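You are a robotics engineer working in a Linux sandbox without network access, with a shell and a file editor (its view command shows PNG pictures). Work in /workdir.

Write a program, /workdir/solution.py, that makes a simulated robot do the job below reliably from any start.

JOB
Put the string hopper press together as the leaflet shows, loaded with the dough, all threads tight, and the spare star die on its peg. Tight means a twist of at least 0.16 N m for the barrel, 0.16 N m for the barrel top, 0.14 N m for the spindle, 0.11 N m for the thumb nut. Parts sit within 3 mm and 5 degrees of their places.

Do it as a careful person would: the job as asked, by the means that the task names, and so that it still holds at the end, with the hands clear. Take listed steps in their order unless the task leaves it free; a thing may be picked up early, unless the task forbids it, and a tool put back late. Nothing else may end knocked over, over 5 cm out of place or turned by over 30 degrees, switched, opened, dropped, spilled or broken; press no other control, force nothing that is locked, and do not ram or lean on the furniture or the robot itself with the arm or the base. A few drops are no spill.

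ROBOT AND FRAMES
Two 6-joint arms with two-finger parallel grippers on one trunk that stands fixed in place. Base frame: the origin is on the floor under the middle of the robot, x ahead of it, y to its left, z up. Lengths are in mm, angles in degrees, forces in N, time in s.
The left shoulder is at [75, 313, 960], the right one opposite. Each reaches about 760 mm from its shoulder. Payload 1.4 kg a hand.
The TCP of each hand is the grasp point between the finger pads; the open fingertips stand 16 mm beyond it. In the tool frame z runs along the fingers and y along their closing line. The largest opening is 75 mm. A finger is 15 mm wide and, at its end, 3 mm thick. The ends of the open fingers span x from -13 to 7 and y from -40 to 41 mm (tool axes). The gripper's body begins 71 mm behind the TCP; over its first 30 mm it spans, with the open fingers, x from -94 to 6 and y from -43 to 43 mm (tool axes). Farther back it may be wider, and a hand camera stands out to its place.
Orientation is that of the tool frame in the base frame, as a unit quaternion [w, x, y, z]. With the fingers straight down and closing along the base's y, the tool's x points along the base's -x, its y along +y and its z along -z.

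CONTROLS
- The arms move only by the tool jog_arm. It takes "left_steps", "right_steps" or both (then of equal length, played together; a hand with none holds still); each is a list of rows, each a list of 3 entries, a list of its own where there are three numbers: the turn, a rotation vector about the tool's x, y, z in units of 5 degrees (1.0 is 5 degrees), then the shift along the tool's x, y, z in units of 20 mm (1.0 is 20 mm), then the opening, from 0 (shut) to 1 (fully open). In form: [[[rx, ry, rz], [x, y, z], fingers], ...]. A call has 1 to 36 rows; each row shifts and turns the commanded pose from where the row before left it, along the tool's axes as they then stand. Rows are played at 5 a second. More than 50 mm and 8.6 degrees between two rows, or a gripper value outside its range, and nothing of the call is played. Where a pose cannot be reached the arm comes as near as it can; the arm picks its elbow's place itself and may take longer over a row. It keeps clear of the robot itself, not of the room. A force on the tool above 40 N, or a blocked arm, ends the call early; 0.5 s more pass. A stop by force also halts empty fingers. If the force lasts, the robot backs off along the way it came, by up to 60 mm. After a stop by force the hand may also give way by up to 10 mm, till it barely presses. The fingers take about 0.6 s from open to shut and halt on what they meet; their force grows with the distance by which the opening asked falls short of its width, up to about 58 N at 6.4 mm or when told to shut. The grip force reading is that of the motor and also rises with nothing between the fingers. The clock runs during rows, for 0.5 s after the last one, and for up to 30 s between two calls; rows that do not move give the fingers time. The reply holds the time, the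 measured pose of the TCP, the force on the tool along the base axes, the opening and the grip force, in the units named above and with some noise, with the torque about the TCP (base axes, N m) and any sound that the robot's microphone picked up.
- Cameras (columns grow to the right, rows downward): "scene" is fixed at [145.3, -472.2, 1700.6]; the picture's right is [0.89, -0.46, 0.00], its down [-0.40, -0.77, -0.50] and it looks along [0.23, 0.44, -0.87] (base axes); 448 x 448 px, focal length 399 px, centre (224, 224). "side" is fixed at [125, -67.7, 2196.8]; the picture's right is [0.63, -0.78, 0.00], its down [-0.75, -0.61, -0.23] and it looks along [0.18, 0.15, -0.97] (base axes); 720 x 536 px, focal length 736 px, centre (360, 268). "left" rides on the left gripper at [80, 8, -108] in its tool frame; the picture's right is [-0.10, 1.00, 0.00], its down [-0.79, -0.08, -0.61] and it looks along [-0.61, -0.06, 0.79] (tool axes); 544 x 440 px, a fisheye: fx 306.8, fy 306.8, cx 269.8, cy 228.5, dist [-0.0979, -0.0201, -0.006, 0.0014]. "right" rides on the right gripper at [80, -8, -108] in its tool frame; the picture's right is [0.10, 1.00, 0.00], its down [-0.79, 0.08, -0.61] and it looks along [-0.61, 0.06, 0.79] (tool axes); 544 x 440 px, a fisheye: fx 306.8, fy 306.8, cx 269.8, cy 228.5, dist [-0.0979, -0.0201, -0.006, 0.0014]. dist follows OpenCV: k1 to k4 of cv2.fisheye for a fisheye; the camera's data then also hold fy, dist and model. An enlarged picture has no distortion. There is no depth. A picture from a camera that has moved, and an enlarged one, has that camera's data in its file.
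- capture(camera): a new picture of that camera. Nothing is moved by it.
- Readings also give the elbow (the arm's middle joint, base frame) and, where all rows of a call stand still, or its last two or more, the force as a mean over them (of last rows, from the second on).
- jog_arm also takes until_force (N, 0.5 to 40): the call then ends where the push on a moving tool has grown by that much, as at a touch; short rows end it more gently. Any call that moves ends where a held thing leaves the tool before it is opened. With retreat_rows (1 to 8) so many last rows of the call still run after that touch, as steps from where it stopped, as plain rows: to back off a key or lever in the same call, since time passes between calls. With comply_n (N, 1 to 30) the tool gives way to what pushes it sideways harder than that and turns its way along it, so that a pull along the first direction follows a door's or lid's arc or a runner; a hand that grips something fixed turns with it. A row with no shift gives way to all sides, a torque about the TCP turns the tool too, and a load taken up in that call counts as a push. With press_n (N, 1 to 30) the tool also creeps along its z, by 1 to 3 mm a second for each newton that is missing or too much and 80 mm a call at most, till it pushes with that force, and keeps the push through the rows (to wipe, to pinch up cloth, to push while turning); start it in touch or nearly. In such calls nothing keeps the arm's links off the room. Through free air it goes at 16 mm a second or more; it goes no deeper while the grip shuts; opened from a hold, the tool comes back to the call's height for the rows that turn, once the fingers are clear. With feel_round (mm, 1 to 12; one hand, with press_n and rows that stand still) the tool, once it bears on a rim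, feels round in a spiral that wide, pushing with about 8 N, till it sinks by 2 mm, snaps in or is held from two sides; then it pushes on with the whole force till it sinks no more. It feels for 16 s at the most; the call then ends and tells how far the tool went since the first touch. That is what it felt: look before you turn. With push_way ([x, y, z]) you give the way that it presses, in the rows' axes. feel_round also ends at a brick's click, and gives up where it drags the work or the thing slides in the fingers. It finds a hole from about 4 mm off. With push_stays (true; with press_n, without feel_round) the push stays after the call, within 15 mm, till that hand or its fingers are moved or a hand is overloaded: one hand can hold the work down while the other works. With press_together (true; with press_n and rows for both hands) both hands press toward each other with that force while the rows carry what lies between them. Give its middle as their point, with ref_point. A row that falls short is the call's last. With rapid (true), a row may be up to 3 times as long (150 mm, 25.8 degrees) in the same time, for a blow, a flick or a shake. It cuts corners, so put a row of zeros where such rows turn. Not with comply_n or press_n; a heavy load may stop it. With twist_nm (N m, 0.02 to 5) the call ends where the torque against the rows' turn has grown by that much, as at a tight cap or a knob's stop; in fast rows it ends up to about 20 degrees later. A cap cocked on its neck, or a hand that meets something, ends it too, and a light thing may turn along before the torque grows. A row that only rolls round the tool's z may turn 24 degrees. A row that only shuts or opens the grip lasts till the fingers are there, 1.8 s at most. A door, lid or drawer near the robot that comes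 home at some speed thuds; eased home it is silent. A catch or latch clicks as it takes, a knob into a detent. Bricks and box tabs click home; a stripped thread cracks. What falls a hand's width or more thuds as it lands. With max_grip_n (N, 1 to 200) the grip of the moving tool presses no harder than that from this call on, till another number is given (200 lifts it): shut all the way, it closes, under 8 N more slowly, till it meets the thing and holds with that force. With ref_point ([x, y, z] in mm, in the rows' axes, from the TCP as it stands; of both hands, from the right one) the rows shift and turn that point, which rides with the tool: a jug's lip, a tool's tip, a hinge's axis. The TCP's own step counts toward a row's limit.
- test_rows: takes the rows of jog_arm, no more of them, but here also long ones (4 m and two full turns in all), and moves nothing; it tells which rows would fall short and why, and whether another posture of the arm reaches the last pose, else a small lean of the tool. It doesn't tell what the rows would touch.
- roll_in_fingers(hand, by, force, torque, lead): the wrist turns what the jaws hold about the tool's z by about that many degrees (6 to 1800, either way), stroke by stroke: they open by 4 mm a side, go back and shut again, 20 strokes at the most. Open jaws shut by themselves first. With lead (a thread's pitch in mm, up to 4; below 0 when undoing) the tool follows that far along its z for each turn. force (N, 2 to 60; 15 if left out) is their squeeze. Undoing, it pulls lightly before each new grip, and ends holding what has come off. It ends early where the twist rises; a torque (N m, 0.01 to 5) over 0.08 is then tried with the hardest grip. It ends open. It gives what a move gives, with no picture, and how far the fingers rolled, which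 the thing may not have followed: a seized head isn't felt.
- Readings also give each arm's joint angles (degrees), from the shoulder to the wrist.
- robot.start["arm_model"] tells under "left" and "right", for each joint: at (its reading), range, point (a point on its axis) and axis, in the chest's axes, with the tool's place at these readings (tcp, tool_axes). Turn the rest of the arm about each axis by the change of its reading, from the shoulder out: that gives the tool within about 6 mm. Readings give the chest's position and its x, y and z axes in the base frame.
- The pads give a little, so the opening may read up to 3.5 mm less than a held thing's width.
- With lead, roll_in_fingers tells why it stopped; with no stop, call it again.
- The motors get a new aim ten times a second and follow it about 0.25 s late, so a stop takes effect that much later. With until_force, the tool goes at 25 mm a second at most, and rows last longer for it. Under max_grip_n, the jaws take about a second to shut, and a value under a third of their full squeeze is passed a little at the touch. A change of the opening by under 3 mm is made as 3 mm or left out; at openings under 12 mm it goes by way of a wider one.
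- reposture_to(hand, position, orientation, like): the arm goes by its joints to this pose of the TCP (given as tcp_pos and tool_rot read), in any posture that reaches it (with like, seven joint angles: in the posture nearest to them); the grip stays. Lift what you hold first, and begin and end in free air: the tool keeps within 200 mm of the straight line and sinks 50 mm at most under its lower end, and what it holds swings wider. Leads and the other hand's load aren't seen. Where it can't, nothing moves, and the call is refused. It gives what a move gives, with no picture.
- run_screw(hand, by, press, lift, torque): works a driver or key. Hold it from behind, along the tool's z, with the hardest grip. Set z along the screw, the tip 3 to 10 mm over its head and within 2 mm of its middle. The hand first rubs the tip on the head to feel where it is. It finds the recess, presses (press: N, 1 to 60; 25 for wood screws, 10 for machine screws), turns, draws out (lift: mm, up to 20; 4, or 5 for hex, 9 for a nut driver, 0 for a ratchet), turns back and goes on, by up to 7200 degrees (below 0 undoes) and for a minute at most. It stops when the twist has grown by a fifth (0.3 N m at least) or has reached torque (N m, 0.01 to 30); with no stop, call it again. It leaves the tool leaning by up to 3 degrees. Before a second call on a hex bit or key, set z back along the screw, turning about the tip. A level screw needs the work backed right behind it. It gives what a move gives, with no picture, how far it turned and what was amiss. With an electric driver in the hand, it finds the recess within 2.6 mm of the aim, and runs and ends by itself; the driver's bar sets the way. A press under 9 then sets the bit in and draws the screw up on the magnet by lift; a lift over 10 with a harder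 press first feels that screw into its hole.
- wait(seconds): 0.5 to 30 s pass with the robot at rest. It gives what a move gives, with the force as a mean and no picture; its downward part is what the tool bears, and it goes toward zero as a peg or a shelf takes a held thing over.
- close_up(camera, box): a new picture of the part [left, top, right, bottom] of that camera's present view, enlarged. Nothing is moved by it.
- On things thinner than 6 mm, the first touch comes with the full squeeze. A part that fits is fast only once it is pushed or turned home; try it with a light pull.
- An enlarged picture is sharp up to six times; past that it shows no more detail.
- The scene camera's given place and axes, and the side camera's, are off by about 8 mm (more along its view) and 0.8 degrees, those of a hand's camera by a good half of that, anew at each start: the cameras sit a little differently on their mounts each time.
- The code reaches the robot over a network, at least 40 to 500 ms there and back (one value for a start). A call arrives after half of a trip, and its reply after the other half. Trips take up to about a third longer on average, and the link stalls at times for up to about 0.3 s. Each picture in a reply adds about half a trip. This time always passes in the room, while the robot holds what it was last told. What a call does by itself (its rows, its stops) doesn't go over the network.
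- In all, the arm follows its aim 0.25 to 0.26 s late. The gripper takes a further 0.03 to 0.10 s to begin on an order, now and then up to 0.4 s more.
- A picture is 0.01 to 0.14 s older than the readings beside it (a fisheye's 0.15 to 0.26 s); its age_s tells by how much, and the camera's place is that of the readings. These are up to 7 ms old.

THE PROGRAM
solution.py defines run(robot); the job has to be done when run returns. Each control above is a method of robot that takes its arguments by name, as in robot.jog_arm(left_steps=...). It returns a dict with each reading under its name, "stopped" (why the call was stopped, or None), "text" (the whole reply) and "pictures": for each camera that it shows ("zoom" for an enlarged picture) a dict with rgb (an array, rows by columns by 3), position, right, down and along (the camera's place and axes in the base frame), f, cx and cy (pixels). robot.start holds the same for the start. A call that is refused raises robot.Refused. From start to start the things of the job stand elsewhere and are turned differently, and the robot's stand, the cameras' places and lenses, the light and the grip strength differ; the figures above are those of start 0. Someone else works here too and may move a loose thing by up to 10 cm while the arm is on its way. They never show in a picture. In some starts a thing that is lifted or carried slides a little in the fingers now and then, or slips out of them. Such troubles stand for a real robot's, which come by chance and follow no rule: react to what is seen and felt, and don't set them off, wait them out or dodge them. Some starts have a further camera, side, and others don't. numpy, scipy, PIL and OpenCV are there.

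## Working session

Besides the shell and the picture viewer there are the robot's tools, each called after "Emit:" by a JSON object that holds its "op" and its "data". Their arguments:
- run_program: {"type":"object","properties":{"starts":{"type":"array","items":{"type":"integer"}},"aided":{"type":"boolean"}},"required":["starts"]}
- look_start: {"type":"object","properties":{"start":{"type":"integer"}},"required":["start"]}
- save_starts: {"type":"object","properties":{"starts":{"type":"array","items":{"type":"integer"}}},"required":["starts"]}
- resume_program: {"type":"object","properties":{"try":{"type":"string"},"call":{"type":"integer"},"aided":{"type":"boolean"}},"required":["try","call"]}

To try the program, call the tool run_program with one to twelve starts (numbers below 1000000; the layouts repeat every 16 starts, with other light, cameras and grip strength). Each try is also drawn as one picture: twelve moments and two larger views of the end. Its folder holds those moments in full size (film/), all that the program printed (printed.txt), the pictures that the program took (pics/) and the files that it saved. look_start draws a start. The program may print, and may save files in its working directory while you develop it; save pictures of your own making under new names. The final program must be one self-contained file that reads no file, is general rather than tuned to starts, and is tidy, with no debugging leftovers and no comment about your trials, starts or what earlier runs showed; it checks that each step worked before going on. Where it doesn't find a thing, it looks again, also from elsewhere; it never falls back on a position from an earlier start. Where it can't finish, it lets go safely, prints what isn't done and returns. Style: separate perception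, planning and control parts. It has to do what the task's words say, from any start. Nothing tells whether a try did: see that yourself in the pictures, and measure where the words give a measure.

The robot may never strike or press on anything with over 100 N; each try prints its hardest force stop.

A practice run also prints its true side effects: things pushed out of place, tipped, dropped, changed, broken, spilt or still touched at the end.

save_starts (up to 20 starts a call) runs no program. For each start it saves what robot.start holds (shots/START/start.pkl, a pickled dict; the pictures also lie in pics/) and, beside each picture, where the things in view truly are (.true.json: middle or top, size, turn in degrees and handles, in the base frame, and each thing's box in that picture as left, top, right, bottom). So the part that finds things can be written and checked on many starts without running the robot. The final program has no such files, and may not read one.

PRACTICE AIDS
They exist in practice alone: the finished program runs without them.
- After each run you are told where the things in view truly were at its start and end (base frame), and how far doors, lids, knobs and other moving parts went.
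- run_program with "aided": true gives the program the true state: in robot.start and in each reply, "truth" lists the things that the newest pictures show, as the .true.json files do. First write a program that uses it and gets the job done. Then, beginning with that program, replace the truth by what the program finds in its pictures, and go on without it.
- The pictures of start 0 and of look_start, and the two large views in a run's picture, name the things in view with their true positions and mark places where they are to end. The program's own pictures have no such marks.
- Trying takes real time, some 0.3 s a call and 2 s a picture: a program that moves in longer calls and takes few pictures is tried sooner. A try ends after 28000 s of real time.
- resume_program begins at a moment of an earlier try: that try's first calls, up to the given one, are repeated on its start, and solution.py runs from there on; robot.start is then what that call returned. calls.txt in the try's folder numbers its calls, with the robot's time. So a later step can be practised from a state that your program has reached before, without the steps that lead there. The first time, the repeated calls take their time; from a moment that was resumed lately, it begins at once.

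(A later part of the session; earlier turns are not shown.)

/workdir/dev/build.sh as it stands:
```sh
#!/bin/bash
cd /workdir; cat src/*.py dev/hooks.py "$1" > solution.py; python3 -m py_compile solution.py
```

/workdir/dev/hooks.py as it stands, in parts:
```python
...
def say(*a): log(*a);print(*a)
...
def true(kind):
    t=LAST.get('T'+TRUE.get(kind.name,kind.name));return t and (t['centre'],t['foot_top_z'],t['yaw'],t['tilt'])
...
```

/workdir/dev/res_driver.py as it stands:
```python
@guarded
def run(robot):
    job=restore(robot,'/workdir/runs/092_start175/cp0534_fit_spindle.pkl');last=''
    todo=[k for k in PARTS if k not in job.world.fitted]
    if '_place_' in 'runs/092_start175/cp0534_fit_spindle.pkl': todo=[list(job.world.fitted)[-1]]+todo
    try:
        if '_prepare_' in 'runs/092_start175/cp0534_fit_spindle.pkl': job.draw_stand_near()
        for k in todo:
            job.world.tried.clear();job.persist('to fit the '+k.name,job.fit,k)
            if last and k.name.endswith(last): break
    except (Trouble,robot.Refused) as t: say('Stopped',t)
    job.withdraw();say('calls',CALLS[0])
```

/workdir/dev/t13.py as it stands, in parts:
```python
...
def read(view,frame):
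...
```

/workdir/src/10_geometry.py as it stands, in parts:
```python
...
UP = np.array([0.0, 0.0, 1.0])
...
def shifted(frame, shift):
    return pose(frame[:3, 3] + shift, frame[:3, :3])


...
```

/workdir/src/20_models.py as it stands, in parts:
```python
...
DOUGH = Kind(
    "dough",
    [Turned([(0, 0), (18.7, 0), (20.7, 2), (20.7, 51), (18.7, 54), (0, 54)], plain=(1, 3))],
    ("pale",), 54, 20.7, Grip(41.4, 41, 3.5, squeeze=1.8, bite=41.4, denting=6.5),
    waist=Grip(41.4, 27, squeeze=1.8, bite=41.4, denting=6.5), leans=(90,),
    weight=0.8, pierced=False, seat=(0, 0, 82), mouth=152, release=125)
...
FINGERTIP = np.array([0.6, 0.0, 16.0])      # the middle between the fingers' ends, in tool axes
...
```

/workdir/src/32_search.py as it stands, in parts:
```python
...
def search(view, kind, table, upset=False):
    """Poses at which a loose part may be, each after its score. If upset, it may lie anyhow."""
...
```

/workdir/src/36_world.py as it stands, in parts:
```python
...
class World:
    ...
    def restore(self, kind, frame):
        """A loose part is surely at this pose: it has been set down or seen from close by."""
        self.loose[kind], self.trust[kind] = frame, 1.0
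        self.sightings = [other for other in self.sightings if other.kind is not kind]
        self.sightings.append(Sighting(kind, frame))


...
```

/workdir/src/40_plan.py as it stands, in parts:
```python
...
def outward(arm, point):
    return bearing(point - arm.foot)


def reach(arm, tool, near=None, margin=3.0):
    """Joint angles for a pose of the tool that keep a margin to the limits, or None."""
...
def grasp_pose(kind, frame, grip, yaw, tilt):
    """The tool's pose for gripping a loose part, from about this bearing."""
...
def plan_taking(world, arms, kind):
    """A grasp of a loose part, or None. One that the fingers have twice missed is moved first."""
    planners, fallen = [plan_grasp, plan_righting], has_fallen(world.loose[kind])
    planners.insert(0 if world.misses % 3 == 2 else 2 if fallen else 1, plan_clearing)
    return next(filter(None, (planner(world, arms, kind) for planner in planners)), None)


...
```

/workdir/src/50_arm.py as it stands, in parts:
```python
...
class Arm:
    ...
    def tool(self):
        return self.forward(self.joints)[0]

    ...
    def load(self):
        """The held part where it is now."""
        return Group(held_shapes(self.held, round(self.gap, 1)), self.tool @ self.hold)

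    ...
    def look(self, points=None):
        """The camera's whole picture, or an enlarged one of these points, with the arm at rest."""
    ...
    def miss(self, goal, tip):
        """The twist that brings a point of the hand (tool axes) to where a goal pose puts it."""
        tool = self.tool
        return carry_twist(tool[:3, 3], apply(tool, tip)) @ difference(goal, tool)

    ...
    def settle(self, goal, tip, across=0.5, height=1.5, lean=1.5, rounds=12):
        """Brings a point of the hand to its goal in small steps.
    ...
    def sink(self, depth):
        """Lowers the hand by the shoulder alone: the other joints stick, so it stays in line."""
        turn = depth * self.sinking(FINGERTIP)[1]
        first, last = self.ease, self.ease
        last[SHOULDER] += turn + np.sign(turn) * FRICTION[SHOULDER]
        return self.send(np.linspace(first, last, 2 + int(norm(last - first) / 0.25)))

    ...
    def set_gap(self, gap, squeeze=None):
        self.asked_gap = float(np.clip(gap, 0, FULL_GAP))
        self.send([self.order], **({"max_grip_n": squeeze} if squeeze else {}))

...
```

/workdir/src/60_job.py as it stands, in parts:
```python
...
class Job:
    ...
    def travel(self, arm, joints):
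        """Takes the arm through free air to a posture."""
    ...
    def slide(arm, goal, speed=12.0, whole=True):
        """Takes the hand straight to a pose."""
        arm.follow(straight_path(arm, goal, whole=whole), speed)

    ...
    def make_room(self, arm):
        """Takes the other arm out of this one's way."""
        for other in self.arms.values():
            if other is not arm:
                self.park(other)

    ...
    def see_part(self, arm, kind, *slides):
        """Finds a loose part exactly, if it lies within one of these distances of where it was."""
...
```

```bash
cd /workdir; for r in 042_start10 043_start10 044_start10 045_start10 046_start10 047_start10 073_start118 074_start118 075_start118 076_start118 077_start118 078_start118 079_start118; do echo "== $r"; n=$(awk '/^def run\(robot\)/{c=NR} END{print c}' runs/$r/solution.py); tail -n +$((n+1)) runs/$r/solution.py | cut -c1-210 | head -16; echo "--"; head -c 1000 runs/$r/printed.txt; echo; done
```

```text
== 042_start10
    def row(g): return [[0,0,0],[0,0,0],g/75]
    def go(rows,**k):
        r=robot.jog_arm(left_steps=[row(g) for g in rows],**k)
        return '%.1f:%.1f/%.1f%s'%(r['clock'],r['left_finger_gap'],r['left_grip_force'],'!' if r['stopped'] else '')
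    for g in (38,37,36.5,36,35.5,35,34.5,34,33.5,33,32.5,32,36):
        print(g,go([43]*2,max_grip_n=12),go([g]*3),go([g]*2),go([g]*2))
    go([60]*2)
--
38 450.6:42.5/0.2 452.2:37.7/1.9! 453.1:37.7/1.9 454.1:37.7/2.3
37 455.1:42.7/0.1 456.5:36.0/3.7! 457.5:36.0/3.3 458.5:36.0/3.8
36.5 459.7:43.0/0.0 461.6:36.0/3.7! 462.6:36.0/3.7 463.6:36.0/3.4
36 464.8:43.0/0.0 466.2:36.0/3.4! 467.2:36.0/3.7 468.2:36.0/3.7
35.5 469.4:43.0/0.0 470.7:36.0/3.7 471.7:36.0/3.3 472.7:36.0/3.4
35 473.8:43.0/0.0 475.4:34.6/0.1! 476.4:34.8/1.9 477.4:34.8/1.8
34.5 478.5:42.7/0.1 479.9:34.3/2.2! 480.9:34.3/1.7 481.8:34.3/1.8
34 482.8:43.4/0.1 484.3:33.1/2.3! 485.3:33.4/2.9 486.3:33.4/3.3
33.5 487.4:43.2/0.1 489.0:32.9/3.7! 490.0:32.9/3.6 491.0:32.9/3.7
33 492.1:43.0/0.1 493.9:32.6/3.7! 494.9:32.6/3.6 495.8:32.6/3.9
32.5 496.8:42.7/0.2 498.4:32.6/3.2 499.3:32.6/3.5 500.3:32.6/3.8
32 501.5:42.7/0.1 503.4:32.6/3.4 504.4:32.6/3.8 505.4:32.6/3.5
36 506.6:42.7/0.1 507.9:34.3/1.6 508.9:34.3/2.1 509.9:34.3/2.1

== 043_start10
    def row(g,z=0,y=0): return [[0,0,0],[0,y/20,z/20],g/75]
    def go(rows,**k):
        r=robot.jog_arm(left_steps=rows,**k)
        return '%.1f/%.1f%s'%(r['left_finger_gap'],r['left_grip_force'],'!' if r['stopped'] else '')
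    def z():
        r=robot.capture(camera='left')
        t=[t for t in r['truth'] if t['name']=='dough roll'][0]
        return '%.1f,%d'%(r['pictures']['left']['position'][2]-t['centre'][2],t['tilt'])
    for g,f in ((37.6,2.5),(37,2.5),(37,3),(36.4,2.5),(36.4,3)):
        out=[g,f,go([row(44)]*2,max_grip_n=f),go([row(g)]*3),go([row(g,-5)]*5+[row(g)]),z()]
        for i in range(3): out+=[go([row(g,0,s) for s in (8,8,0,-8,-8,-8,-8,0,8,8)]*3),z()]
        out+=[go([row(g,5)]*5+[row(g)]*2),go([row(56)]*2)]
        print(*out)
--
37.6 2.5 44.9/0.2 39.4/3.9! 37.9/0.1! 110.3,0 37.9/1.0 110.4,0 37.9/0.3 110.4,0 37.9/1.0 110.3,0 37.9/0.4 55.9/0.0
37 2.5 43.0/0.1 36.2/1.3 36.2/0.6 101.4,0 36.2/1.2 102.2,1 36.2/1.3 102.7,1 36.2/0.7 102.0,1 36.2/1.2 56.2/0.0
37 3 44.4/0.1 37.2/0.5 37.4/1.3 102.8,1 36.7/0.4 104.3,0 36.7/0.3 104.9,0 36.7/0.2 105.7,0 36.7/0.7 55.7/0.0
36.4 2.5 42.7/0.1 33.6/4.1! 36.7/0.7 114.3,0 36.2/1.2 116.0,0 36.2/0.6 116.4,0 36.2/0.7 116.7,0 36.2/0.7 56.2/0.0
36.4 3 43.2/0.1 36.2/0.4 36.2/0.6 111.0,6 36.2/0.2 115.8,3 36.2/0.4 117.5,1 36.2/0.0 117.6,0 36.2/0.0 56.2/0.0

== 044_start10
    def row(g): return [[0,0,0],[0,0,0],g/75]
    def go(rows,**k):
        r=robot.jog_arm(left_steps=[row(g) for g in rows],**k)
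        return '%.1f:%.1f/%.1f%s'%(r['clock']%100,r['left_finger_gap'],r['left_grip_force'],'!' if r['stopped'] else '')
    for i in range(18):
        f=(1.5,2,2.5)[i//6]
        print(f,go([0]*3,max_grip_n=f),go([0]*2),go([55+i%6*1.7]*3))
--
1.5 51.4:35.0/5.2 52.4:35.0/4.9 53.7:55.2/0.0
1.5 55.7:36.5/2.9 56.7:36.7/2.4 58.0:56.6/0.1
1.5 60.4:37.9/1.7 61.4:37.9/1.8 62.8:58.1/0.0
1.5 65.6:34.8/4.4 66.6:34.8/5.2 68.0:59.8/0.0
1.5 71.1:34.8/5.1 72.1:34.8/5.7 73.4:61.7/0.1
1.5 76.0:36.5/3.5 77.0:36.5/3.2 78.3:63.4/0.0
2 81.6:34.3/5.7 82.6:34.3/5.9 83.9:55.4/0.1
2 86.1:36.0/2.9 87.1:36.0/3.2 88.5:57.1/0.1
2 91.4:35.0/4.6 92.4:35.3/4.5 93.7:58.3/0.1
2 96.1:36.0/3.4 97.1:36.0/3.5 98.4:60.0/0.0
2 1.0:38.4/1.3 2.0:38.4/1.4 3.4:62.4/0.1
2 5.9:37.9/1.9 6.9:37.9/1.5 8.7:63.8/0.0
2.5 11.3:37.7/1.9 12.2:37.7/1.6 13.6:54.7/0.0
2.5 15.8:35.5/4.1 16.8:35.5/4.0 18.1:56.6/0.0
2.5 20.5:35.5/3.7 21.5:35.5/3.7 22.8:58.6/0.0
2.5 25.6:36.2/3.2 26.5:36.2/2.8 27.9:60.2/0.0
2.5 30.5:36.0/3.6 31.5:36.0/3.9 32.8:62.2/0.0
2.5 35.6:37.7/2.0 36.6:37.7/2.4 37.9:63.6/0.0

== 045_start10
    def row(g): return [[0,0,0],[0,0,0],g/75]
    def go(rows,**k):
        r=robot.jog_arm(left_steps=[row(g) for g in rows],**k)
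        return '%.1f/%.1f%s'%(r['left_finger_gap'],r['left_grip_force'],'!' if r['stopped'] else '')
    go([60]*2,max_grip_n=200)
    for g in (37.5,37,36.5,36,35.5,35):
        for s in (43.5,47,63):
            print(g,s,*[go([s]*2)+' '+go([g]*3)+' |' for i in range(3)])
    go([60]*2)
--
37.5 43.5 43.9/0.0 37.0/2.1! | 43.9/0.1 37.0/3.0! | 43.9/0.1 37.0/2.4! |
37.5 47 47.0/0.2 37.4/2.3! | 47.5/0.2 37.9/1.6 | 46.8/0.1 37.0/2.9! |
37.5 63 62.9/0.0 36.5/2.4! | 62.6/0.0 37.0/2.5! | 62.9/0.0 37.9/0.1! |
37 43.5 43.9/0.0 37.4/0.0! | 43.4/0.1 35.3/1.5 | 43.2/0.0 38.2/0.5 |
37 47 47.3/0.0 38.2/0.8 | 47.3/0.0 38.2/0.3 | 47.3/0.0 35.3/1.5 |
37 63 63.1/0.1 35.3/2.1 | 63.4/0.0 38.2/0.7 | 63.1/0.1 35.3/1.7 |
36.5 43.5 43.2/0.1 36.5/0.8! | 43.4/0.1 36.5/0.9! | 43.7/0.0 35.0/1.9 |
36.5 47 47.0/0.2 35.0/2.5 | 47.0/0.0 36.2/0.9! | 47.3/0.0 36.5/0.8! |
36.5 63 63.6/0.1 36.5/0.7! | 62.6/0.0 35.3/2.3! | 63.1/0.1 36.5/1.4! |
36 43.5 43.4/0.1 35.0/2.3! | 43.2/0.0 35.0/1.5! | 43.0/0.0 35.0/2.0! |
36 47 47.0/0.0 34.8/1.9! | 46.8/0.1 36.0/1.4! | 47.0/0.0 35.0/2.3! |
36 63 62.9/0.2 35.0/2.0! | 62.9/0.0 34.8/1.9! | 62.9/0.2 36.0/1.6! |
35.5 43.5 43.2/0.1 35.5/1.7! | 43.4/0.1 35.8/1.4 | 43.7/0.1 34.8/2.0! |
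35.5 47 46.8/0.0 34.8/2.9! | 46.8/0.0 34.6/3.0! | 46.6/0.0 34.6/2.6! |
35.5 63 62.6/0.1 34.
== 046_start10
    def row(g): return [[0,0,0],[0,0,0],g/75]
    def go(rows,**k):
        r=robot.jog_arm(left_steps=[row(g) for g in rows],**k)
        return '%.1f/%.1f%s'%(r['left_finger_gap'],r['left_grip_force'],'!' if r['stopped'] else '')
    for f in (3,200):
        go([60]*2,max_grip_n=f)
        for g in (37.4,37,36.6,36.2):
            print(f,g,*[' '.join([go([g+k*3.2]*2) for k in (3,2,1,0)][1:])+' |' for i in range(4)])
    go([60]*2)
--
3 37.4 43.9/0.0 40.8/0.5 37.4/1.2! | 43.4/0.1 39.6/0.0 36.7/1.2 | 42.7/0.1 39.6/0.0 36.0/1.6 | 44.2/0.0 40.1/0.0 36.5/1.6 |
3 37 43.4/0.1 39.4/0.0 35.8/2.3 | 42.7/0.1 38.9/0.5 36.2/9.3 | 42.7/0.1 38.6/0.0 37.9/0.1 | 43.9/0.1 40.8/0.1 37.0/0.2! |
3 36.6 43.0/0.2 38.9/0.1 35.3/1.4 | 42.2/0.1 39.1/0.1 36.5/0.5 | 42.5/0.1 38.4/0.0 35.3/2.3 | 42.0/0.2 39.1/0.1 36.2/1.5! |
3 36.2 43.2/0.1 40.3/0.0 34.8/1.8 | 43.0/0.1 39.8/0.0 36.0/1.2! | 42.0/0.1 38.2/0.1 35.5/1.1 | 42.5/0.0 39.4/0.2 36.5/0.7 |
200 37.4 43.4/0.0 40.6/0.1 37.4/0.7 | 43.4/0.0 40.6/0.1 37.7/0.3 | 43.7/0.0 40.6/0.1 37.7/0.5 | 43.7/0.0 40.8/0.1 37.7/0.2 |
200 37 43.7/0.0 39.6/0.1 36.7/0.5 | 43.7/0.0 39.8/0.1 37.0/0.6 | 43.0/0.0 39.8/0.1 37.0/0.6 | 43.0/0.2 40.1/0.1 37.2/0.4 |
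200 36.6 43.2/0.0 40.1/0.1 34.8/1.7 | 43.0/0.0 39.8/0.1 34.8/1.9! | 43.0/0.0 39.8/0.0 34.8/2.0 | 42.7/0.0 39.8/0.0 34.8/1.6! |
200 36.2 43.0/0.1 39.8/0.0 36.0/1.2! | 43.0/0.1 38.9/0.1 36.2/1.1! | 42.2/0.1 39.1/0.0 36.5/1.1 | 42.5/0.1 39.4/0.1 34.8/1.9! |

== 047_start10
    def row(g): return [[0,0,0],[0,0,0],g/75]
    def go(rows,**k):
        r=robot.jog_arm(left_steps=[row(g) for g in rows],**k)
        return '%.1f/%.1f%s'%(r['left_finger_gap'],r['left_grip_force'],'!' if r['stopped'] else '')
    for f,lo in ((1,58),(1,46),(2.5,58),(2.5,46),(3.5,58)):
        out=[]
        for i in range(12):
            go([lo+random.random()*4]*2);out.append(go([0]*3,max_grip_n=f))
        print(f,lo,*out)
    go([60]*2)
--
1 58 39.1/1.4 39.1/1.2 39.4/1.3 37.0/2.5 38.9/1.0 38.4/1.6 39.6/0.7 36.2/3.1 38.4/1.2 38.6/1.4 38.2/1.5 36.5/2.0
1 46 34.6/13.7 38.9/0.8 39.1/0.7 39.1/0.6 36.7/1.7 38.9/1.4 39.1/0.6 38.4/1.4 37.9/1.5 35.8/3.5 38.9/1.2 34.1/11.6
2.5 58 35.5/3.8 34.3/5.4 37.9/1.3 35.8/2.9 36.5/3.3 37.9/1.9 33.8/5.9 35.8/3.4 33.8/5.7 37.4/2.0 35.5/3.9 36.0/3.0
2.5 46 34.3/5.1 36.0/3.1 37.4/2.3 36.2/3.0 37.9/1.4 33.1/13.6 32.9/5.5 34.6/2.9 34.6/3.6 32.6/10.5 36.5/2.2 35.5/2.5
3.5 58 33.6/4.2 33.8/3.8 34.6/2.6 33.6/4.1 34.6/2.7 34.6/2.9 32.4/13.3 32.4/17.1 33.4/4.2 32.9/6.0 33.1/5.4 33.8/4.0

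== 073_start118
    def row(g): return [[0,0,0],[0,0,0],g/75]
    def go(rows,**k):
        t=T[0];r=robot.jog_arm(left_steps=[row(g) for g in rows],**k);T[0]=r['clock']
        if r['stopped']: S.add(r['stopped'][:90])
        return '%.1f/%.1f(%.1f)%s'%(r['left_finger_gap'],r['left_grip_force'],T[0]-t,'!' if r['stopped'] else '')
    T=[robot.start['clock']];S=set()
    print(robot.start['left_finger_gap'])
    out=[]
    for i in range(40):
        out.append(go([0]*3,max_grip_n=1.8));go([63.4]*3)
    print(*out);print(S)
--
63.7
33.1/14.2(3.5) 35.3/3.3(2.8) 35.8/2.7(2.6) 35.5/3.3(2.9) 36.9/2.1(2.8) 33.7/5.2(3.3) 35.3/3.1(2.8) 36.7/2.4(3.1) 37.3/1.3(3.0) 34.9/3.5(2.8) 35.6/3.2(2.7) 37.1/1.9(3.0) 34.9/4.0(2.8) 35.5/2.4(2.9) 35.3/3.3(2.8) 36.7/2.2(2.7) 37.3/1.1(2.9) 35.8/3.1(2.8) 35.5/2.8(2.8) 35.3/3.8(2.8) 35.6/3.5(3.2) 35.5/3.0(2.9) 35.3/3.9(2.8) 32.4/13.0(3.3) 35.5/3.2(2.9) 35.1/3.4(2.9) 33.8/5.2(3.3) 33.7/5.2(3.3) 37.1/1.8(3.0) 34.9/3.6(2.9) 33.7/4.8(3.4) 35.5/3.5(2.8) 35.1/3.4(2.8) 34.9/3.8(2.9) 33.1/17.2(3.3) 33.8/5.1(3.3) 35.5/2.5(3.0) 37.1/1.5(2.9) 34.2/4.6(3.4) 35.8/2.4(3.0)
set()

== 074_start118
    def row(g): return [[0,0,0],[0,0,0],g/75]
    def go(rows,**k):
        t=T[0];r=robot.jog_arm(left_steps=[row(g) for g in rows],**k);T[0]=r['clock']
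        if r['stopped']: S.add(r['stopped'][:120])
        return '%.1f/%.1f(%.1f)%s'%(r['left_finger_gap'],r['left_grip_force'],T[0]-t,'!' if r['stopped'] else '')
    T=[robot.start['clock']];S=set()
    for g,s,f in ((38.5,44.8,200),(38,44.3,200),(38,41.2,200),(37.5,43.8,200),(37.5,43.8,12),(37,43.3,200),(37,40.2,200)):
        out=[]
        for i in range(8):
            go([50]*2,max_grip_n=f);go([s]*2)
            out.append(go([g]*3)+'>'+go([g]*3).split('(')[0])
        print(g,s,f,*out)
    go([63.4]*3);print(S)
--
38.5 44.8 200 37.4/1.9(1.1)!>37.4/2.4 37.3/2.4(1.1)!>37.3/2.0 37.4/2.2(1.0)!>37.6/1.7 36.9/2.7(1.0)!>37.1/2.9 38.2/1.2(1.1)!>38.3/1.4 38.5/1.9(1.2)!>38.5/1.3 37.1/2.9(1.1)!>37.1/2.7 38.3/1.7(1.0)!>38.3/1.8
38 44.3 200 36.7/3.2(1.0)!>36.7/2.7 38.0/2.2(1.0)!>38.0/1.8 36.5/2.7(1.0)!>36.5/2.8 38.0/1.5(1.2)!>38.0/1.9 36.5/2.9(0.8)!>36.5/3.2 38.0/1.7(1.2)!>38.0/1.1 36.7/2.8(0.9)!>36.7/3.1 38.0/1.7(1.2)!>38.0/2.2
38 41.2 200 36.5/3.1(0.9)!>36.5/3.2 38.0/2.2(1.1)!>38.0/1.7 36.5/3.1(1.4)>36.5/3.1 37.3/2.5(1.2)!>37.3/2.2 36.5/3.2(0.9)!>36.5/2.8 38.0/1.6(1.0)!>38.0/1.8 38.2/0.0(1.5)>38.3/0.4 39.2/0.0(1.7)>39.2/0.1
37.5 43.8 200 37.3/1.2(1.1)!>37.3/1.3 37.4/1.2(1.1)!>37.4/0.4 37.8/0.6(2.0)>37.6/0.8 37.6/0.5(1.6)>37.6/0.8 37.6/0.9(1.8)>37.6/1.0 37.6/0.6(1.6)>37.6/0.8 37.8/0.1(1.7)>37.6/0.5 38.7/0.1(1.9)>38.7/0.1
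37.5 43.8 12 38.7/0.1(2.2)>38.7/0.0 38.5/0.1(1.9)>36.7/1.4 36.9/0.4(2.0)>36.9/1.1 37.3/0.9(1.9)>37.3/0.7 35.8/1.5(1.4)>35.8/1.5 35.6/1.7(1.2)>38.7/0.0 36.9/1.3(1.9)>36.9/1.0 38.9/0.1(1.5)>3
== 075_start118
    def row(g,z=0): return [[0,0,0],[0,0,z/20],g/75]
    def go(rows,**k):
        r=robot.jog_arm(left_steps=[row(g) for g in rows],**k);T[0]=r['clock']
    def trace(g,n,**k):
        t=T[0];SG[0]*=-1;r=robot.jog_arm(left_steps=[row(g,0.6*SG[0])],**k);out=[]
        for i in range(n):
            out.append('%.1f:%.1f/%.0f%s'%(r['clock']-t,r['left_finger_gap'],r['left_grip_force'],'!' if r['stopped'] else ''))
            r=robot.close_up(camera='left',box=[0,0,40,40])
        return ' '.join(out)
    T=[robot.start['clock']];SG=[1]
    for f in (1.8,1.8,1,1):
        go([63.4]*2,max_grip_n=f);print('shut',f,trace(0,22))
    for f in (1.8,1.8,12,12):
        go([63.4]*2,max_grip_n=f);print('38 from 63',f,trace(38,20 if f<8 else 9))
    for f in (1.8,12,12,200,200):
        go([44.3]*2,max_grip_n=f);print('38 from 44',f,trace(38,8))
--
Traceback (most recent call last):
  File "solution.py", line 13, in run
    go([63.4]*2,max_grip_n=f);print('shut',f,trace(0,22))
                                             ~~~~~^^^^^^
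  File "solution.py", line 8, in trace
    out.append('%.1f:%.1f/%.0f%s'%(r['clock']-t,r['left_finger_gap'],r['left_grip_force'],'!' if r['stopped'] else ''))
                                   ~^^^^^^^^^
KeyError: 'clock'

== 076_start118
    def row(g,z=0): return [[0,0,0],[0,0,z/20],g/75]
    def go(rows,**k):
        r=robot.jog_arm(left_steps=[row(g) for g in rows],**k);T[0]=r['clock']
    def trace(g,n,**k):
        t=T[0];SG[0]*=-1;r=robot.jog_arm(left_steps=[row(g,1.2*SG[0])],**k);out=[]
        for i in range(n):
            out.append('%.1f:%.1f/%.0f%s'%(r['clock']-t,r['left_finger_gap'],r['left_grip_force'],'!' if r['stopped'] else ''))
            r=robot.wait(seconds=0.5)
        return ' '.join(out)
    T=[robot.start['clock']];SG=[1]
    print(list(robot.capture(camera='left')))
    for f in (12,12,12,200,200,200,8,8,8):
        go([44.3]*2,max_grip_n=f);print('38 from 44',f,trace(38,4))
    for f in (1.8,1.8,1.8,12,12):
        go([63.4]*2,max_grip_n=f);print('38 from 63',f,trace(38,6))
    for f in (1,1,1,1.8,1.8,1.8):
--
['stopped', 'text', 'taken', 'truth', 'pictures']
38 from 44 12 0.8:37.8/4 1.9:37.4/2 3.1:37.4/2 4.2:37.4/2
38 from 44 12 1.4:38.0/2! 2.5:38.0/2 3.6:38.0/2 4.8:38.0/2
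38 from 44 12 0.9:37.3/5 2.0:36.7/4 3.1:36.7/3 4.3:36.7/3
38 from 44 200 1.3:38.0/1! 2.4:38.0/2 3.5:38.0/2 4.7:38.0/2
38 from 44 200 1.3:36.9/3! 2.4:37.1/3 3.6:37.1/2 4.7:37.1/2
38 from 44 200 1.5:37.3/3! 2.7:37.3/2 3.8:37.3/3 4.9:37.3/2
38 from 44 8 1.4:38.0/1! 2.5:38.0/2 3.8:38.0/2 4.9:38.0/2
38 from 44 8 1.2:38.2/0! 2.4:38.3/1 3.5:38.3/1 4.6:38.3/0
38 from 44 8 1.3:37.4/1 2.5:37.4/1 3.6:37.4/1 4.7:37.4/1
38 from 63 1.8 1.4:47.5/0 2.5:35.5/5 3.7:38.5/1 4.8:38.5/0 6.0:38.5/0 7.1:38.5/0
38 from 63 1.8 0.8:53.5/0 2.0:38.5/2 3.1:38.3/0 4.2:38.5/0 5.4:32.2/8 6.5:38.3/1
38 from 63 1.8 1.3:47.2/0 2.5:38.3/1 3.6:38.3/1 4.7:38.3/0 5.9:38.3/0 7.0:38.3/0
38 from 63 12 1.3:46.4/0 2.5:39.4/0 3.6:39.4/0 4.7:39.4/0 5.9:39.4/0 7.0:39.4/0
38 from 63 12 1.4:45.4/0 2.6:36.2/2 3.7:39.1/0 4.8:39.1/0 6.0:39.1/0 7.1:39.1/0
shut 1 0.8:53.1/0 1
== 077_start118
    def row(g,z=0): return [[0,0,0],[0,0,z/20],g/75]
    def go(h,rows,**k):
        r=robot.jog_arm(**{h+'_steps':[row(g) for g in rows]},**k)
        return '%.1f%s%s'%(r[h+'_finger_gap'],'/%.1f'%r[h+'_grip_force'] if h=='left' else '','!' if r['stopped'] else '')
    for f in (200,1.8):
        for d in (0.6,1.0,1.4,1.7,2.0,2.4,2.8):
            out=[]
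            for i in range(3):
                go('right',[55]*2,max_grip_n=200);a=go('right',[41]*2)
                out+=[a,go('right',[41-d]*3,max_grip_n=f),go('right',[41-d]*3),'|']
            print('air',f,d,*out)
    for d in (1.7,2.2):
        out=[]
        for i in range(10):
            go('left',[55]*2,max_grip_n=200);go('left',[44]*2);a=go('left',[40.7]*2)
            out+=[a,go('left',[40.7-d]*3),go('left',[40.7-d]*8),'|']
--
air 200 0.6 40.7 40.7 40.7 | 40.7 40.7 40.7 | 40.7 40.7 40.7 |
air 200 1.0 40.7 40.7 40.7 | 40.7 40.7 40.7 | 40.7 40.7 40.7 |
air 200 1.4 40.7 40.7 40.7 | 40.7 40.7 40.7 | 40.7 40.7 40.7 |
air 200 1.7 40.7 40.7 40.7 | 40.7 40.7 40.7 | 40.7 40.7 40.7 |
air 200 2.0 40.7 40.7 40.7 | 40.7 40.7 40.7 | 40.7 40.7 40.7 |
air 200 2.4 40.7 37.6 37.6 | 40.7 37.6 37.6 | 40.7 37.6 37.6 |
air 200 2.8 40.7 37.6 37.6 | 40.7 37.6 37.6 | 40.7 37.6 37.6 |
air 1.8 0.6 40.7 40.7 40.7 | 40.7 40.7 40.7 | 40.7 40.7 40.7 |
air 1.8 1.0 40.7 40.7 40.7 | 40.7 40.7 40.7 | 40.7 40.7 40.7 |
air 1.8 1.4 40.7 39.6 39.6 | 40.7 37.6 37.6 | 40.7 39.6 39.6 |
air 1.8 1.7 40.7 39.6 39.6 | 40.7 39.6 39.6 | 40.7 37.6 37.6 |
air 1.8 2.0 40.7 37.6 37.6 | 40.7 39.6 39.6 | 40.7 37.6 37.6 |
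air 1.8 2.4 40.7 37.6 37.6 | 40.7 37.6 37.6 | 40.7 37.6 37.6 |
air 1.8 2.8 40.7 37.6 37.6 | 40.7 36.5 36.5 | 40.7 37.6 37.6 |
dough 1.7 40.9/0.0 38.2/1.7 38.2/1.2 | 41.0/0.1 38.3/1.5 38.3/1.7 | 40.3/0.1 37.6/2.6 37.8/2.2 | 40.9/0.2 38.2/2.0 38.
== 078_start118
    def row(g,y=0): return [[0,0,0],[0,y/20,0],g/75]
    G=[0,0]
    def go(g,y=0,**k):
        r=robot.jog_arm(left_steps=[row(g,y),row(g),row(g)],**k);G[:]=r['left_finger_gap'],r['left_grip_force']
        return '%.1f/%.1f%s'%(*G,'!' if r['stopped'] else '')
    y=0
    for i in range(60):
        n=random.uniform(-4,4);go(60,max_grip_n=200);go(60,n-y);y=n
        go(46.6);out=[]
        while G[0]>35.5 and not (G[0]<39.4 and G[1]>0.7): out.append(go(G[0]-2.3))
        print(*out[1:],end=' | ')
    go(63.4)
--
40.9/0.4 37.6/2.5 | 40.9/0.3 37.3/2.9 | 40.3/0.7 36.7/3.1 | 40.9/0.2 38.9/0.5 35.5/3.4 | 40.3/0.1 37.4/0.8 | 40.7/0.3 37.6/0.8 | 40.7/0.2 38.0/0.7 34.6/3.6 | 40.7/0.1 37.6/1.0 | 40.7/0.2 38.0/0.7 34.6/3.3 | 40.5/0.0 37.6/1.3 | 40.7/0.0 38.0/1.4 | 40.9/0.0 38.0/1.1 | 41.0/0.0 38.2/0.5 36.2/0.3 32.6/4.0! | 40.7/0.0 37.6/0.0 34.9/1.3 | 40.9/0.1 38.0/0.5 35.3/1.8 | 40.1/0.1 37.3/0.5 35.5/0.2 | 40.5/0.1 37.4/0.0 34.7/1.1 | 40.7/0.0 37.6/0.1 34.9/1.2 | 40.9/0.0 38.0/0.0 34.9/0.7 | 41.0/0.1 38.0/0.0 35.3/0.6 | 40.1/0.0 37.3/0.1 34.4/1.0 | 40.5/0.1 37.4/0.0 34.7/1.3 | 40.7/0.0 37.6/0.1 34.7/1.4 | 40.9/0.0 38.0/0.1 34.9/0.8 | 41.0/0.1 38.0/0.1 35.3/0.6 | 40.1/0.0 37.3/0.0 34.4/1.7 | 40.3/0.0 37.4/0.0 34.6/0.7 | 40.7/0.1 37.6/0.0 34.7/1.1 | 40.9/0.1 37.8/0.0 34.9/0.8 | 41.0/0.2 38.0/0.1 35.1/0.5 | 40.1/0.1 37.1/0.1 34.4/1.8 | 40.3/0.0 37.4/0.0 34.6/1.3 | 40.7/0.0 37.6/0.1 34.7/1.3 | 40.9/0.2 37.8/0.1 34.9/0.7 | 40.9/0.0 38.0/0.1 35.1/0.8 | 40.1/0.1 37.1/0.1 34.4/1.3 | 40.3/0.0 37.4/0.1 34.6/0.9 
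== 079_start118
    def row(g,y=0): return [[0,0,0],[0,y/20,0],g/75]
    G=[0,0]
    def go(g,y=0,n=2,**k):
        r=robot.jog_arm(left_steps=[row(g,y)]+[row(g)]*n,**k);G[:]=r['left_finger_gap'],r['left_grip_force']
        return '%.1f/%.1f%s'%(*G,'!' if r['stopped'] else '')
    y=0
    for i in range(45):
        n=random.uniform(-4,4);go(60,max_grip_n=200);go(60,n-y);y=n
        go(46.8);go(43.6);go(40.5)
        g=G[0]-2.4
        print('%.1f'%G[0],go(g,max_grip_n=1),go(g,n=8),end=' | ')
    go(63.4)
--
40.9 38.5/0.6 38.5/0.4 | 40.5 37.6/1.0 37.6/0.8 | 40.7 36.9/1.5 36.9/1.6 | 40.9 38.0/0.8 38.0/0.4 | 40.0 36.4/1.5 36.4/2.1 | 40.3 36.5/1.0 36.5/1.8 | 40.7 36.9/1.8 36.9/1.9 | 40.9 38.0/0.4 38.0/0.4 | 40.0 36.4/2.0 36.4/1.9 | 40.3 38.0/1.2 37.8/0.7 | 40.9 37.1/0.6 37.1/1.2 | 41.0 37.3/1.2 37.3/0.8 | 40.1 37.3/0.6 37.3/1.0 | 40.3 36.5/1.8 36.5/1.2 | 40.7 37.6/1.1 37.6/0.9 | 40.7 36.9/1.1 36.9/1.1 | 40.9 38.0/0.6 38.0/0.8 | 41.0 37.3/1.2 37.3/1.1 | 40.1 36.4/1.4 36.4/1.6 | 40.3 36.7/1.1 36.7/1.9 | 40.7 36.9/1.1 36.9/1.2 | 40.9 37.1/0.8 37.1/1.2 | 40.1 36.4/1.8 36.4/2.2 | 40.3 36.5/1.0 36.5/1.8 | 40.7 36.9/1.2 36.9/1.2 | 40.9 37.1/1.5 37.1/1.5 | 40.1 36.4/1.5 36.4/1.5 | 40.3 37.4/0.9 37.4/0.9 | 40.5 38.2/0.1 38.2/0.5 | 40.1 36.4/1.3 36.4/1.4 | 40.3 36.7/1.3 36.7/1.3 | 40.7 38.3/0.8 38.3/0.5 | 40.3 37.4/0.6 37.4/0.6 | 40.5 37.6/0.7 37.6/0.8 | 40.7 37.6/1.1 37.6/0.7 | 40.7 37.8/0.7 37.8/0.7 | 40.9 37.1/0.9 37.1/1.4 | 41.0 37.3/1.2 37.3/1.2 | 40.1 36.4/1.5 36.4/1.3 | 40.3 37.6/1.2 37.6/0.9 | 
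```

```bash
cd /workdir; tail -1 runs/074_start118/printed.txt | cut -c1-600; echo; grep "^shut" runs/076_start118/printed.txt | cut -c1-200; echo; tail -2 runs/077_start118/printed.txt | cut -c1-700; echo; python3 - <<'E'
import glob,re
for d in sorted(glob.glob('runs/0[5-9]*_start*')):
    try: L=open(d+'/dev.log').read().split('\n')
    except: continue
    out=[]
    for i,l in enumerate(L):
        if 'WATCH take dough' in l or 'TROUBLE take dough' in l:
            for m in L[max(0,i-8):i]:
                if 'set_gap<close' in m:
                    out.append(re.search(r'gap (\S+ \S+)',m).group(1).replace(' ','/'))
    if out: print(d[5:].replace('_start',':'),*out,end=' | ')
E
```

```text
{'stopped in row 1 (left hand): the held thing left the tool; the commanded pose is now the measured one', 'stopped in row 3 (left hand): the held thing left the tool; the commanded pose is now the measured one', 'stopped in row 2 (left hand): the held thing left the tool; the commanded pose is now the measured one'}

shut 1 0.8:53.1/0 1.9:38.3/1 3.1:34.7/3 4.2:34.7/4 5.3:34.7/3 6.5:34.7/3 7.6:34.7/3
shut 1 1.3:47.7/0 2.5:36.2/3 3.6:36.2/1 4.7:36.2/2 5.9:36.2/2 7.0:36.2/1 8.1:36.2/2
shut 1 1.3:48.1/0 2.5:36.4/1 3.6:36.4/2 4.7:36.4/2 5.9:36.4/2 7.0:36.4/1 8.1:36.4/2
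shut 1.8 1.3:48.4/0 2.5:36.5/1 3.6:36.5/2 4.7:36.5/2 5.9:36.5/2 7.0:36.5/1 8.1:36.5/2
shut 1.8 1.4:47.5/0 2.5:36.2/2 3.6:36.2/2 4.8:36.2/2 5.9:36.2/2 7.0:36.2/2 8.2:36.2/2
shut 1.8 0.8:53.1/0 1.9:38.3/1 3.1:34.7/3 4.2:34.7/4 5.3:34.7/3 6.5:34.7/3 7.6:34.7/3

dough 1.7 40.9/0.0 38.2/1.7 38.2/1.2 | 41.0/0.1 38.3/1.5 38.3/1.7 | 40.3/0.1 37.6/2.6 37.8/2.2 | 40.9/0.2 38.2/2.0 38.2/1.9 | 41.0/0.0 38.3/1.5 38.3/1.4 | 40.3/0.0 38.9/0.1 38.9/0.2 | 40.9/0.8 38.0/1.1 38.0/1.6 | 41.0/0.2 38.2/0.9 38.2/1.1 | 41.2/0.3 38.3/0.9 38.3/0.9 | 40.3/0.2 40.3/0.1 40.3/0.0 |
dough 2.2 40.3/0.5 37.6/1.1 37.6/1.3 | 40.7/0.2 37.8/1.1 37.8/1.0 | 40.9/0.2 38.0/0.5 38.0/1.0 | 41.0/0.1 38.2/0.9 38.2/0.8 | 41.2/0.1 38.3/0.6! 38.3/1.0 | 40.3/0.2 37.4/1.4 37.4/1.2 | 40.7/0.3 37.8/0.8 37.8/1.5 | 40.9/0.3 38.0/1.1 38.0/1.4 | 41.0/0.6 38.2/0.4 38.2/1.0 | 41.0/0.3 38.3/0.4 38.3/0.3 |

051:22 34.7/5.3 | 051:25 36.5/3.1 | 054:20 36.0/3.5 | 054:24 38.2/1.5 | 054:27 34.7/5.9 | 054:42 38.4/1.6 | 055:33 38.3/1.8 | 055:34 35.8/3.7 | 055:35 35.8/4.2 34.7/4.9 | 055:37 36.5/12.6 | 055:38 34.6/5.0 | 055:39 34.5/5.3 | 058:35 38.2/1.6 38.5/1.3 | 059:35 35.8/3.6 37.4/2.0 38.6/1.4 | 062:40 38.2/1.0 | 062:41 38.5/0.9 | 062:43 35.7/3.7 | 062:48 38.8/1.5 38.1/1.2 38.4/1.5 | 062:49 38.2/1.7 | 062:54 38.2/1.6 | 062:58 38.2/1.9 | 065:59 38.2/1.8 | 065:64 35.7/3.9 | 065:65 39.0/1.4 38.4/1.5 | 065:68 38.4/1.5 | 065:70 35.8/4.0 | 065:72 37.4/2.4 | 065:73 36.3/3.2 | 065:74 38.3/1.3 | 067:71 35.6/3.7 | 070:100 35.8/3.8 | 070:101 38.6/1.7 | 070:102 34.6/4.7 | 070:103 38.9/1.3 35.5/0.9 | 070:104 38.1/1.1 | 070:105 38.4/1.7 | 070:106 34.8/4.8 | 070:91 35.7/3.8 | 070:96 35.6/4.4 | 070:97 38.6/1.4 | 070:98 38.5/1.6 | 070:99 35.6/3.4 | 081:113 38.3/1.6 | 081:115 38.4/1.2 | 081:118 38.7/1.5 36.5/3.3 | 081:140 38.2/1.7 | 081:141 38.4/1.8 |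 081:142 38.8/1.1 | 081:143 35.1/4.1 | 081:144 35.8/3.8 | 081:145 38.4/1.5 | 081:146 38.8/1.3 | 081:147 35.8/3.7 | 081:148 38.4/1.4 | 083:151 35.9/3.1 | 083:161 38.3/1.7 | 092:172 35.6/3.9 | 092:173 36.3/2.8 | 092:174 35.1/5.4 | 092:175 35.6/3.6 | 092:176 39.0/1.0 | 092:177 38.5/1.2 | 092:178 38.3/1.6 | 092:179 38.6/1.6 36.3/3.2 38.4/1.4 | 092:180 38.2/1.5 | 092:181 36.4/3.1 | 092:182 34.9/5.7 | 092:183 34.8/5.3 | 
```

```bash
cd /workdir
cat > dev/e10.py <<'E'
import random
def run(robot):
    def row(g): return [[0,0,0],[0,0,0],g/75]
    def go(rows,**k):
        t=T[0];r=robot.jog_arm(left_steps=[row(g) for g in rows],**k);T[0]=r['clock']
        return '%.1f/%.1f%s'%(r['left_finger_gap'],r['left_grip_force'],'!' if r['stopped'] else '')
    T=[0];out=[]
    random.seed(1)
    for i in range(90):
        go([random.uniform(60,66)]*3,max_grip_n=1)
        out.append(go([0]*3,max_grip_n=1))
    go([63.4]*3)
    print(*out)
E
cp dev/e10.py solution.py
```

```text
(no output)
```

Emit:
{"op": "resume_program", "data": {"try": "096_start188", "call": 252, "aided": true}}

```text
start 188: the program ran to its end; ended at 948 s after 181 calls; force stops 0; side effects: press dough broken; picture: runs/097_start188/film.png
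truly, at the start (base frame, mm): press stand middle [497.0, 54.0, 761.0], turned 124.0 degrees; brass die middle [365.0, 255.0, 735.0], turned -90.0 degrees; star die middle [365.0, 360.0, 735.0], turned -90.0 degrees; dough roll middle [523.0, 376.0, 751.0], turned 178.0 degrees; piston middle [353.0, -154.0, 736.0], turned -93.0 degrees; cross handle middle [425.0, -208.0, 731.0], turned -93.0 degrees; barrel middle [508.0, -163.0, 765.0], turned -93.0 degrees; barrel top middle [485.0, 255.0, 742.0], turned -90.0 degrees; spindle middle [502.0, -268.0, 769.0], turned -93.0 degrees; thumb nut middle [347.0, -258.0, 736.0], turned -93.0 degrees; parts tray middle [424.0, -218.0, 733.0], turned -93.0 degrees; parts tray middle [430.0, 315.0, 727.0], turned -90.0 degrees
truly, at the end (base frame, mm): press stand middle [356.0, 40.0, 761.0], turned 132.0 degrees; brass die middle [339.0, 58.0, 800.0], turned -148.0 degrees; star die middle [398.0, -7.0, 741.0], turned -146.0 degrees; dough roll middle [520.0, 376.0, 751.0], turned 178.0 degrees; piston middle [353.0, -154.0, 736.0], turned -93.0 degrees; cross handle middle [425.0, -208.0, 731.0], turned -93.0 degrees; barrel middle [339.0, 59.0, 831.0], turned 1.0 degrees; barrel top middle [485.0, 255.0, 742.0], turned -90.0 degrees; spindle middle [502.0, -268.0, 769.0], turned -93.0 degrees; thumb nut middle [347.0, -258.0, 736.0], turned -93.0 degrees; parts tray middle [430.0, 315.0, 727.0], turned -90.0 degrees; yellow t-shirt middle [482.0, 650.0, 742.0], its own corners (two of the hem, then the upper outer ends) [[431.0, 627.0, 723.0], [486.0, 656.0, 722.0], [515.0, 588.0, 721.0], [438.0, 765.0, 721.0]], the middle of its top edge [528.0, 685.0, 722.0], 22% lying open; parts tray middle [424.0, -218.0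, 733.0], turned -93.0 degrees
38.2/0.7 38.5/1.5 36.1/2.7 37.4/2.3 38.7/1.0 39.0/1.0 36.4/2.7 36.1/3.0 38.5/0.8 36.1/3.1 38.5/0.4 38.5/1.5 36.1/2.3 38.5/1.0 37.7/2.1 38.2/0.9 37.7/1.4 38.7/1.0 38.0/1.5 36.1/4.5 38.2/1.4 34.8/5.0 39.0/1.0 37.4/2.0 36.1/3.1 37.7/1.7 38.7/1.1 36.4/2.9 37.7/1.7 38.2/1.2 35.1/4.2 37.4/1.4 36.1/3.3 38.5/1.1 37.7/2.0 38.2/1.3 38.2/1.7 38.5/0.6 35.1/4.1 39.3/0.5 38.5/1.1 38.7/0.8 38.7/1.0 36.4/2.4 35.1/4.0 39.0/0.8 36.7/1.6 38.0/1.5 33.5/0.1 37.2/1.2 34.8/2.8 37.2/1.3 33.8/4.8 37.2/1.3 36.4/1.5 34.8/3.1 36.1/1.9 36.7/1.6 36.9/2.2 36.4/2.0 36.7/1.1 35.1/3.0 36.7/1.6 35.1/3.2 37.4/0.9 37.7/0.9 37.7/0.5 34.6/3.6 36.9/1.7 37.2/1.3 34.6/3.2 32.2/7.2 36.1/1.4 32.5/4.7 35.1/1.8 35.6/1.7 33.8/3.6 36.1/1.5 35.6/1.6 34.1/2.7 33.8/2.9 36.1/1.3 31.2/9.3 36.1/1.1 35.4/1.8 35.6/1.4 35.9/1.3 36.1/1.1 33.8/2.5 30.7/10.1
```

```bash
cd /workdir; python3 - <<'E'
import json,glob
f=sorted(glob.glob('shots/*/pics/*scene*.true.json')+glob.glob('shots/*/*scene*.true.json'))[0]
d=json.load(open(f));d=d if isinstance(d,list) else d.get('things',d)
for t in d:
    if 'dough' in t['name']: print(t)
E
cat dev/res.sh; cat dev/full.py; cat dev/x72.py | cut -c1-200; ls runs/092_start172/*.pkl runs/092_start177/*.pkl | grep -i "barrel\|dough"
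```

```text
{'name': 'dough roll', 'centre': [569.0, 418.0, 751.0], 'size': [41.0, 41.0, 54.0], 'yaw': -93.0, 'tilt': 0, 'foot_top_z': [724.0, 778.0], 'box': [210, 96, 223, 117]}
#!/bin/bash
# usage: dev/res.sh runs/X/cpNNNN_....pkl [last part word]  -> solution.py goes on from that checkpoint
cat > /workdir/dev/res_driver.py <<P
@guarded
def run(robot):
    job=restore(robot,'/workdir/$1');last='$2'
    todo=[k for k in PARTS if k not in job.world.fitted]
    if '_place_' in '$1': todo=[list(job.world.fitted)[-1]]+todo
    try:
        if '_prepare_' in '$1': job.draw_stand_near()
        for k in todo:
            job.world.tried.clear();job.persist('to fit the '+k.name,job.fit,k)
            if last and k.name.endswith(last): break
    except (Trouble,robot.Refused) as t: say('Stopped',t)
    job.withdraw();say('calls',CALLS[0])
P
/workdir/dev/build.sh dev/res_driver.py
@guarded
def run(robot):
    _run(Counting(robot));say('calls',CALLS[0],'real %.0fs'%(time.time()-T0))
@guarded
def run(robot):
    job=restore(robot,'/workdir/runs/092_start179/cp0721_fit_spindle.pkl');w=job.world;arm=job.arms['right']
    old=w.loose[HANDLE].copy()
    for _ in range(4):
        try:
            yaw=yaw_of(w.loose[HANDLE]);yaw=90+wrap(yaw-90,180)
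            job.take(HANDLE,Grasp(arm,HANDLE.ends[0],yaw,10));break
        except Trouble as t: say(t);job.step_back(arm)
    goal=hand_pose(np.array([628,-160.,w.table+14]),yaw,10,18)
    job.travel(arm,reach(arm,shifted(goal,UP*25)));job.slide(arm,goal);job.let_go(arm)
    job.parked.clear();job.park(arm);arm.look();say('laid',true(HANDLE))
    del w.homes[HANDLE];w.restore(HANDLE,old);w.tried.clear()
    dump(job,'cp%04d_fit_moved'%CALLS[0])
    try: job.persist('to fit the handle',job.fit,HANDLE)
    except Trouble as t: say('Stopped',t)
    say('calls',CALLS[0],rel(HANDLE))
ATTEMPTS=7
runs/092_start172/cp0152_take_barrel.pkl
runs/092_start172/cp0176_place_barrel.pkl
runs/092_start172/cp0234_fit_barrel.pkl
runs/092_start172/cp0244_take_dough.pkl
runs/092_start172/cp0254_place_dough.pkl
runs/092_start172/cp0255_fit_dough.pkl
runs/092_start177/cp0157_take_barrel.pkl
runs/092_start177/cp0174_place_barrel.pkl
runs/092_start177/cp0294_fit_barrel.pkl
runs/092_start177/cp0304_take_dough.pkl
runs/092_start177/cp0318_place_dough.pkl
runs/092_start177/cp0319_fit_dough.pkl
```

```bash
cd /workdir; cat > dev/x73.py <<'E'
@guarded
def run(robot):
    job=restore(robot,'/workdir/runs/092_start172/cp0234_fit_barrel.pkl');w=job.world;kind=DOUGH
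    grasp=plan_taking(w,job.arms.values(),kind);arm,grip=grasp.arm,grasp.grip
    say('yaw',grasp.yaw,outward(arm,w.loose[kind][:3,3]),'tilt',grasp.tilt)
    def goal(above=0.0,off=0.0):
        t=shifted(grasp_pose(kind,w.loose[kind],grip,grasp.yaw,grasp.tilt),UP*above)
        return shifted(t,t[:3,1]*off)
    job.make_room(arm);arm.asked_gap=63
    job.travel(arm,reach(arm,goal(28)));job.see_part(arm,kind,10,40)
    for off in (0,0,1,-1,2,-2):
        out=[off]
        for i in range(6):
            arm.set_gap(50,200);arm.set_gap(38);out.append(arm.gap)
            if abs(arm.gap-38)<0.6: break
        job.slide(arm,goal(19,off));job.see_part(arm,kind,3)
        for i in range(2):
            arm.settle(goal(17,off),FINGERTIP,across=0.6,height=1.5,rounds=8);job.see_part(arm,kind,3)
        m=arm.miss(goal(17),FINGERTIP);out+=['miss %.1f z %.1f'%(m[:3]@arm.tool[:3,1],m[2])]
        for d in (5,3,3,6):
            s=arm.sink(d);out.append('%.0f:%.1f/%.1f%s'%(-arm.miss(goal(),FINGERTIP)[2],arm.gap,arm.squeeze,'!' if s else ''))
        cv2.imwrite('a%d.jpg'%CALLS[0],arm.look().rgb[...,::-1]);out.append(true(kind))
        arm.sink(-14);arm.look();out+=['up %.1f/%.1f'%(arm.gap,arm.squeeze),true(kind)[1:]]
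        arm.sink(13);arm.set_gap(63);job.slide(arm,goal(28));job.see_part(arm,kind,10)
        say(*out)
E
dev/build.sh dev/x73.py
```

```text
(no output)
```

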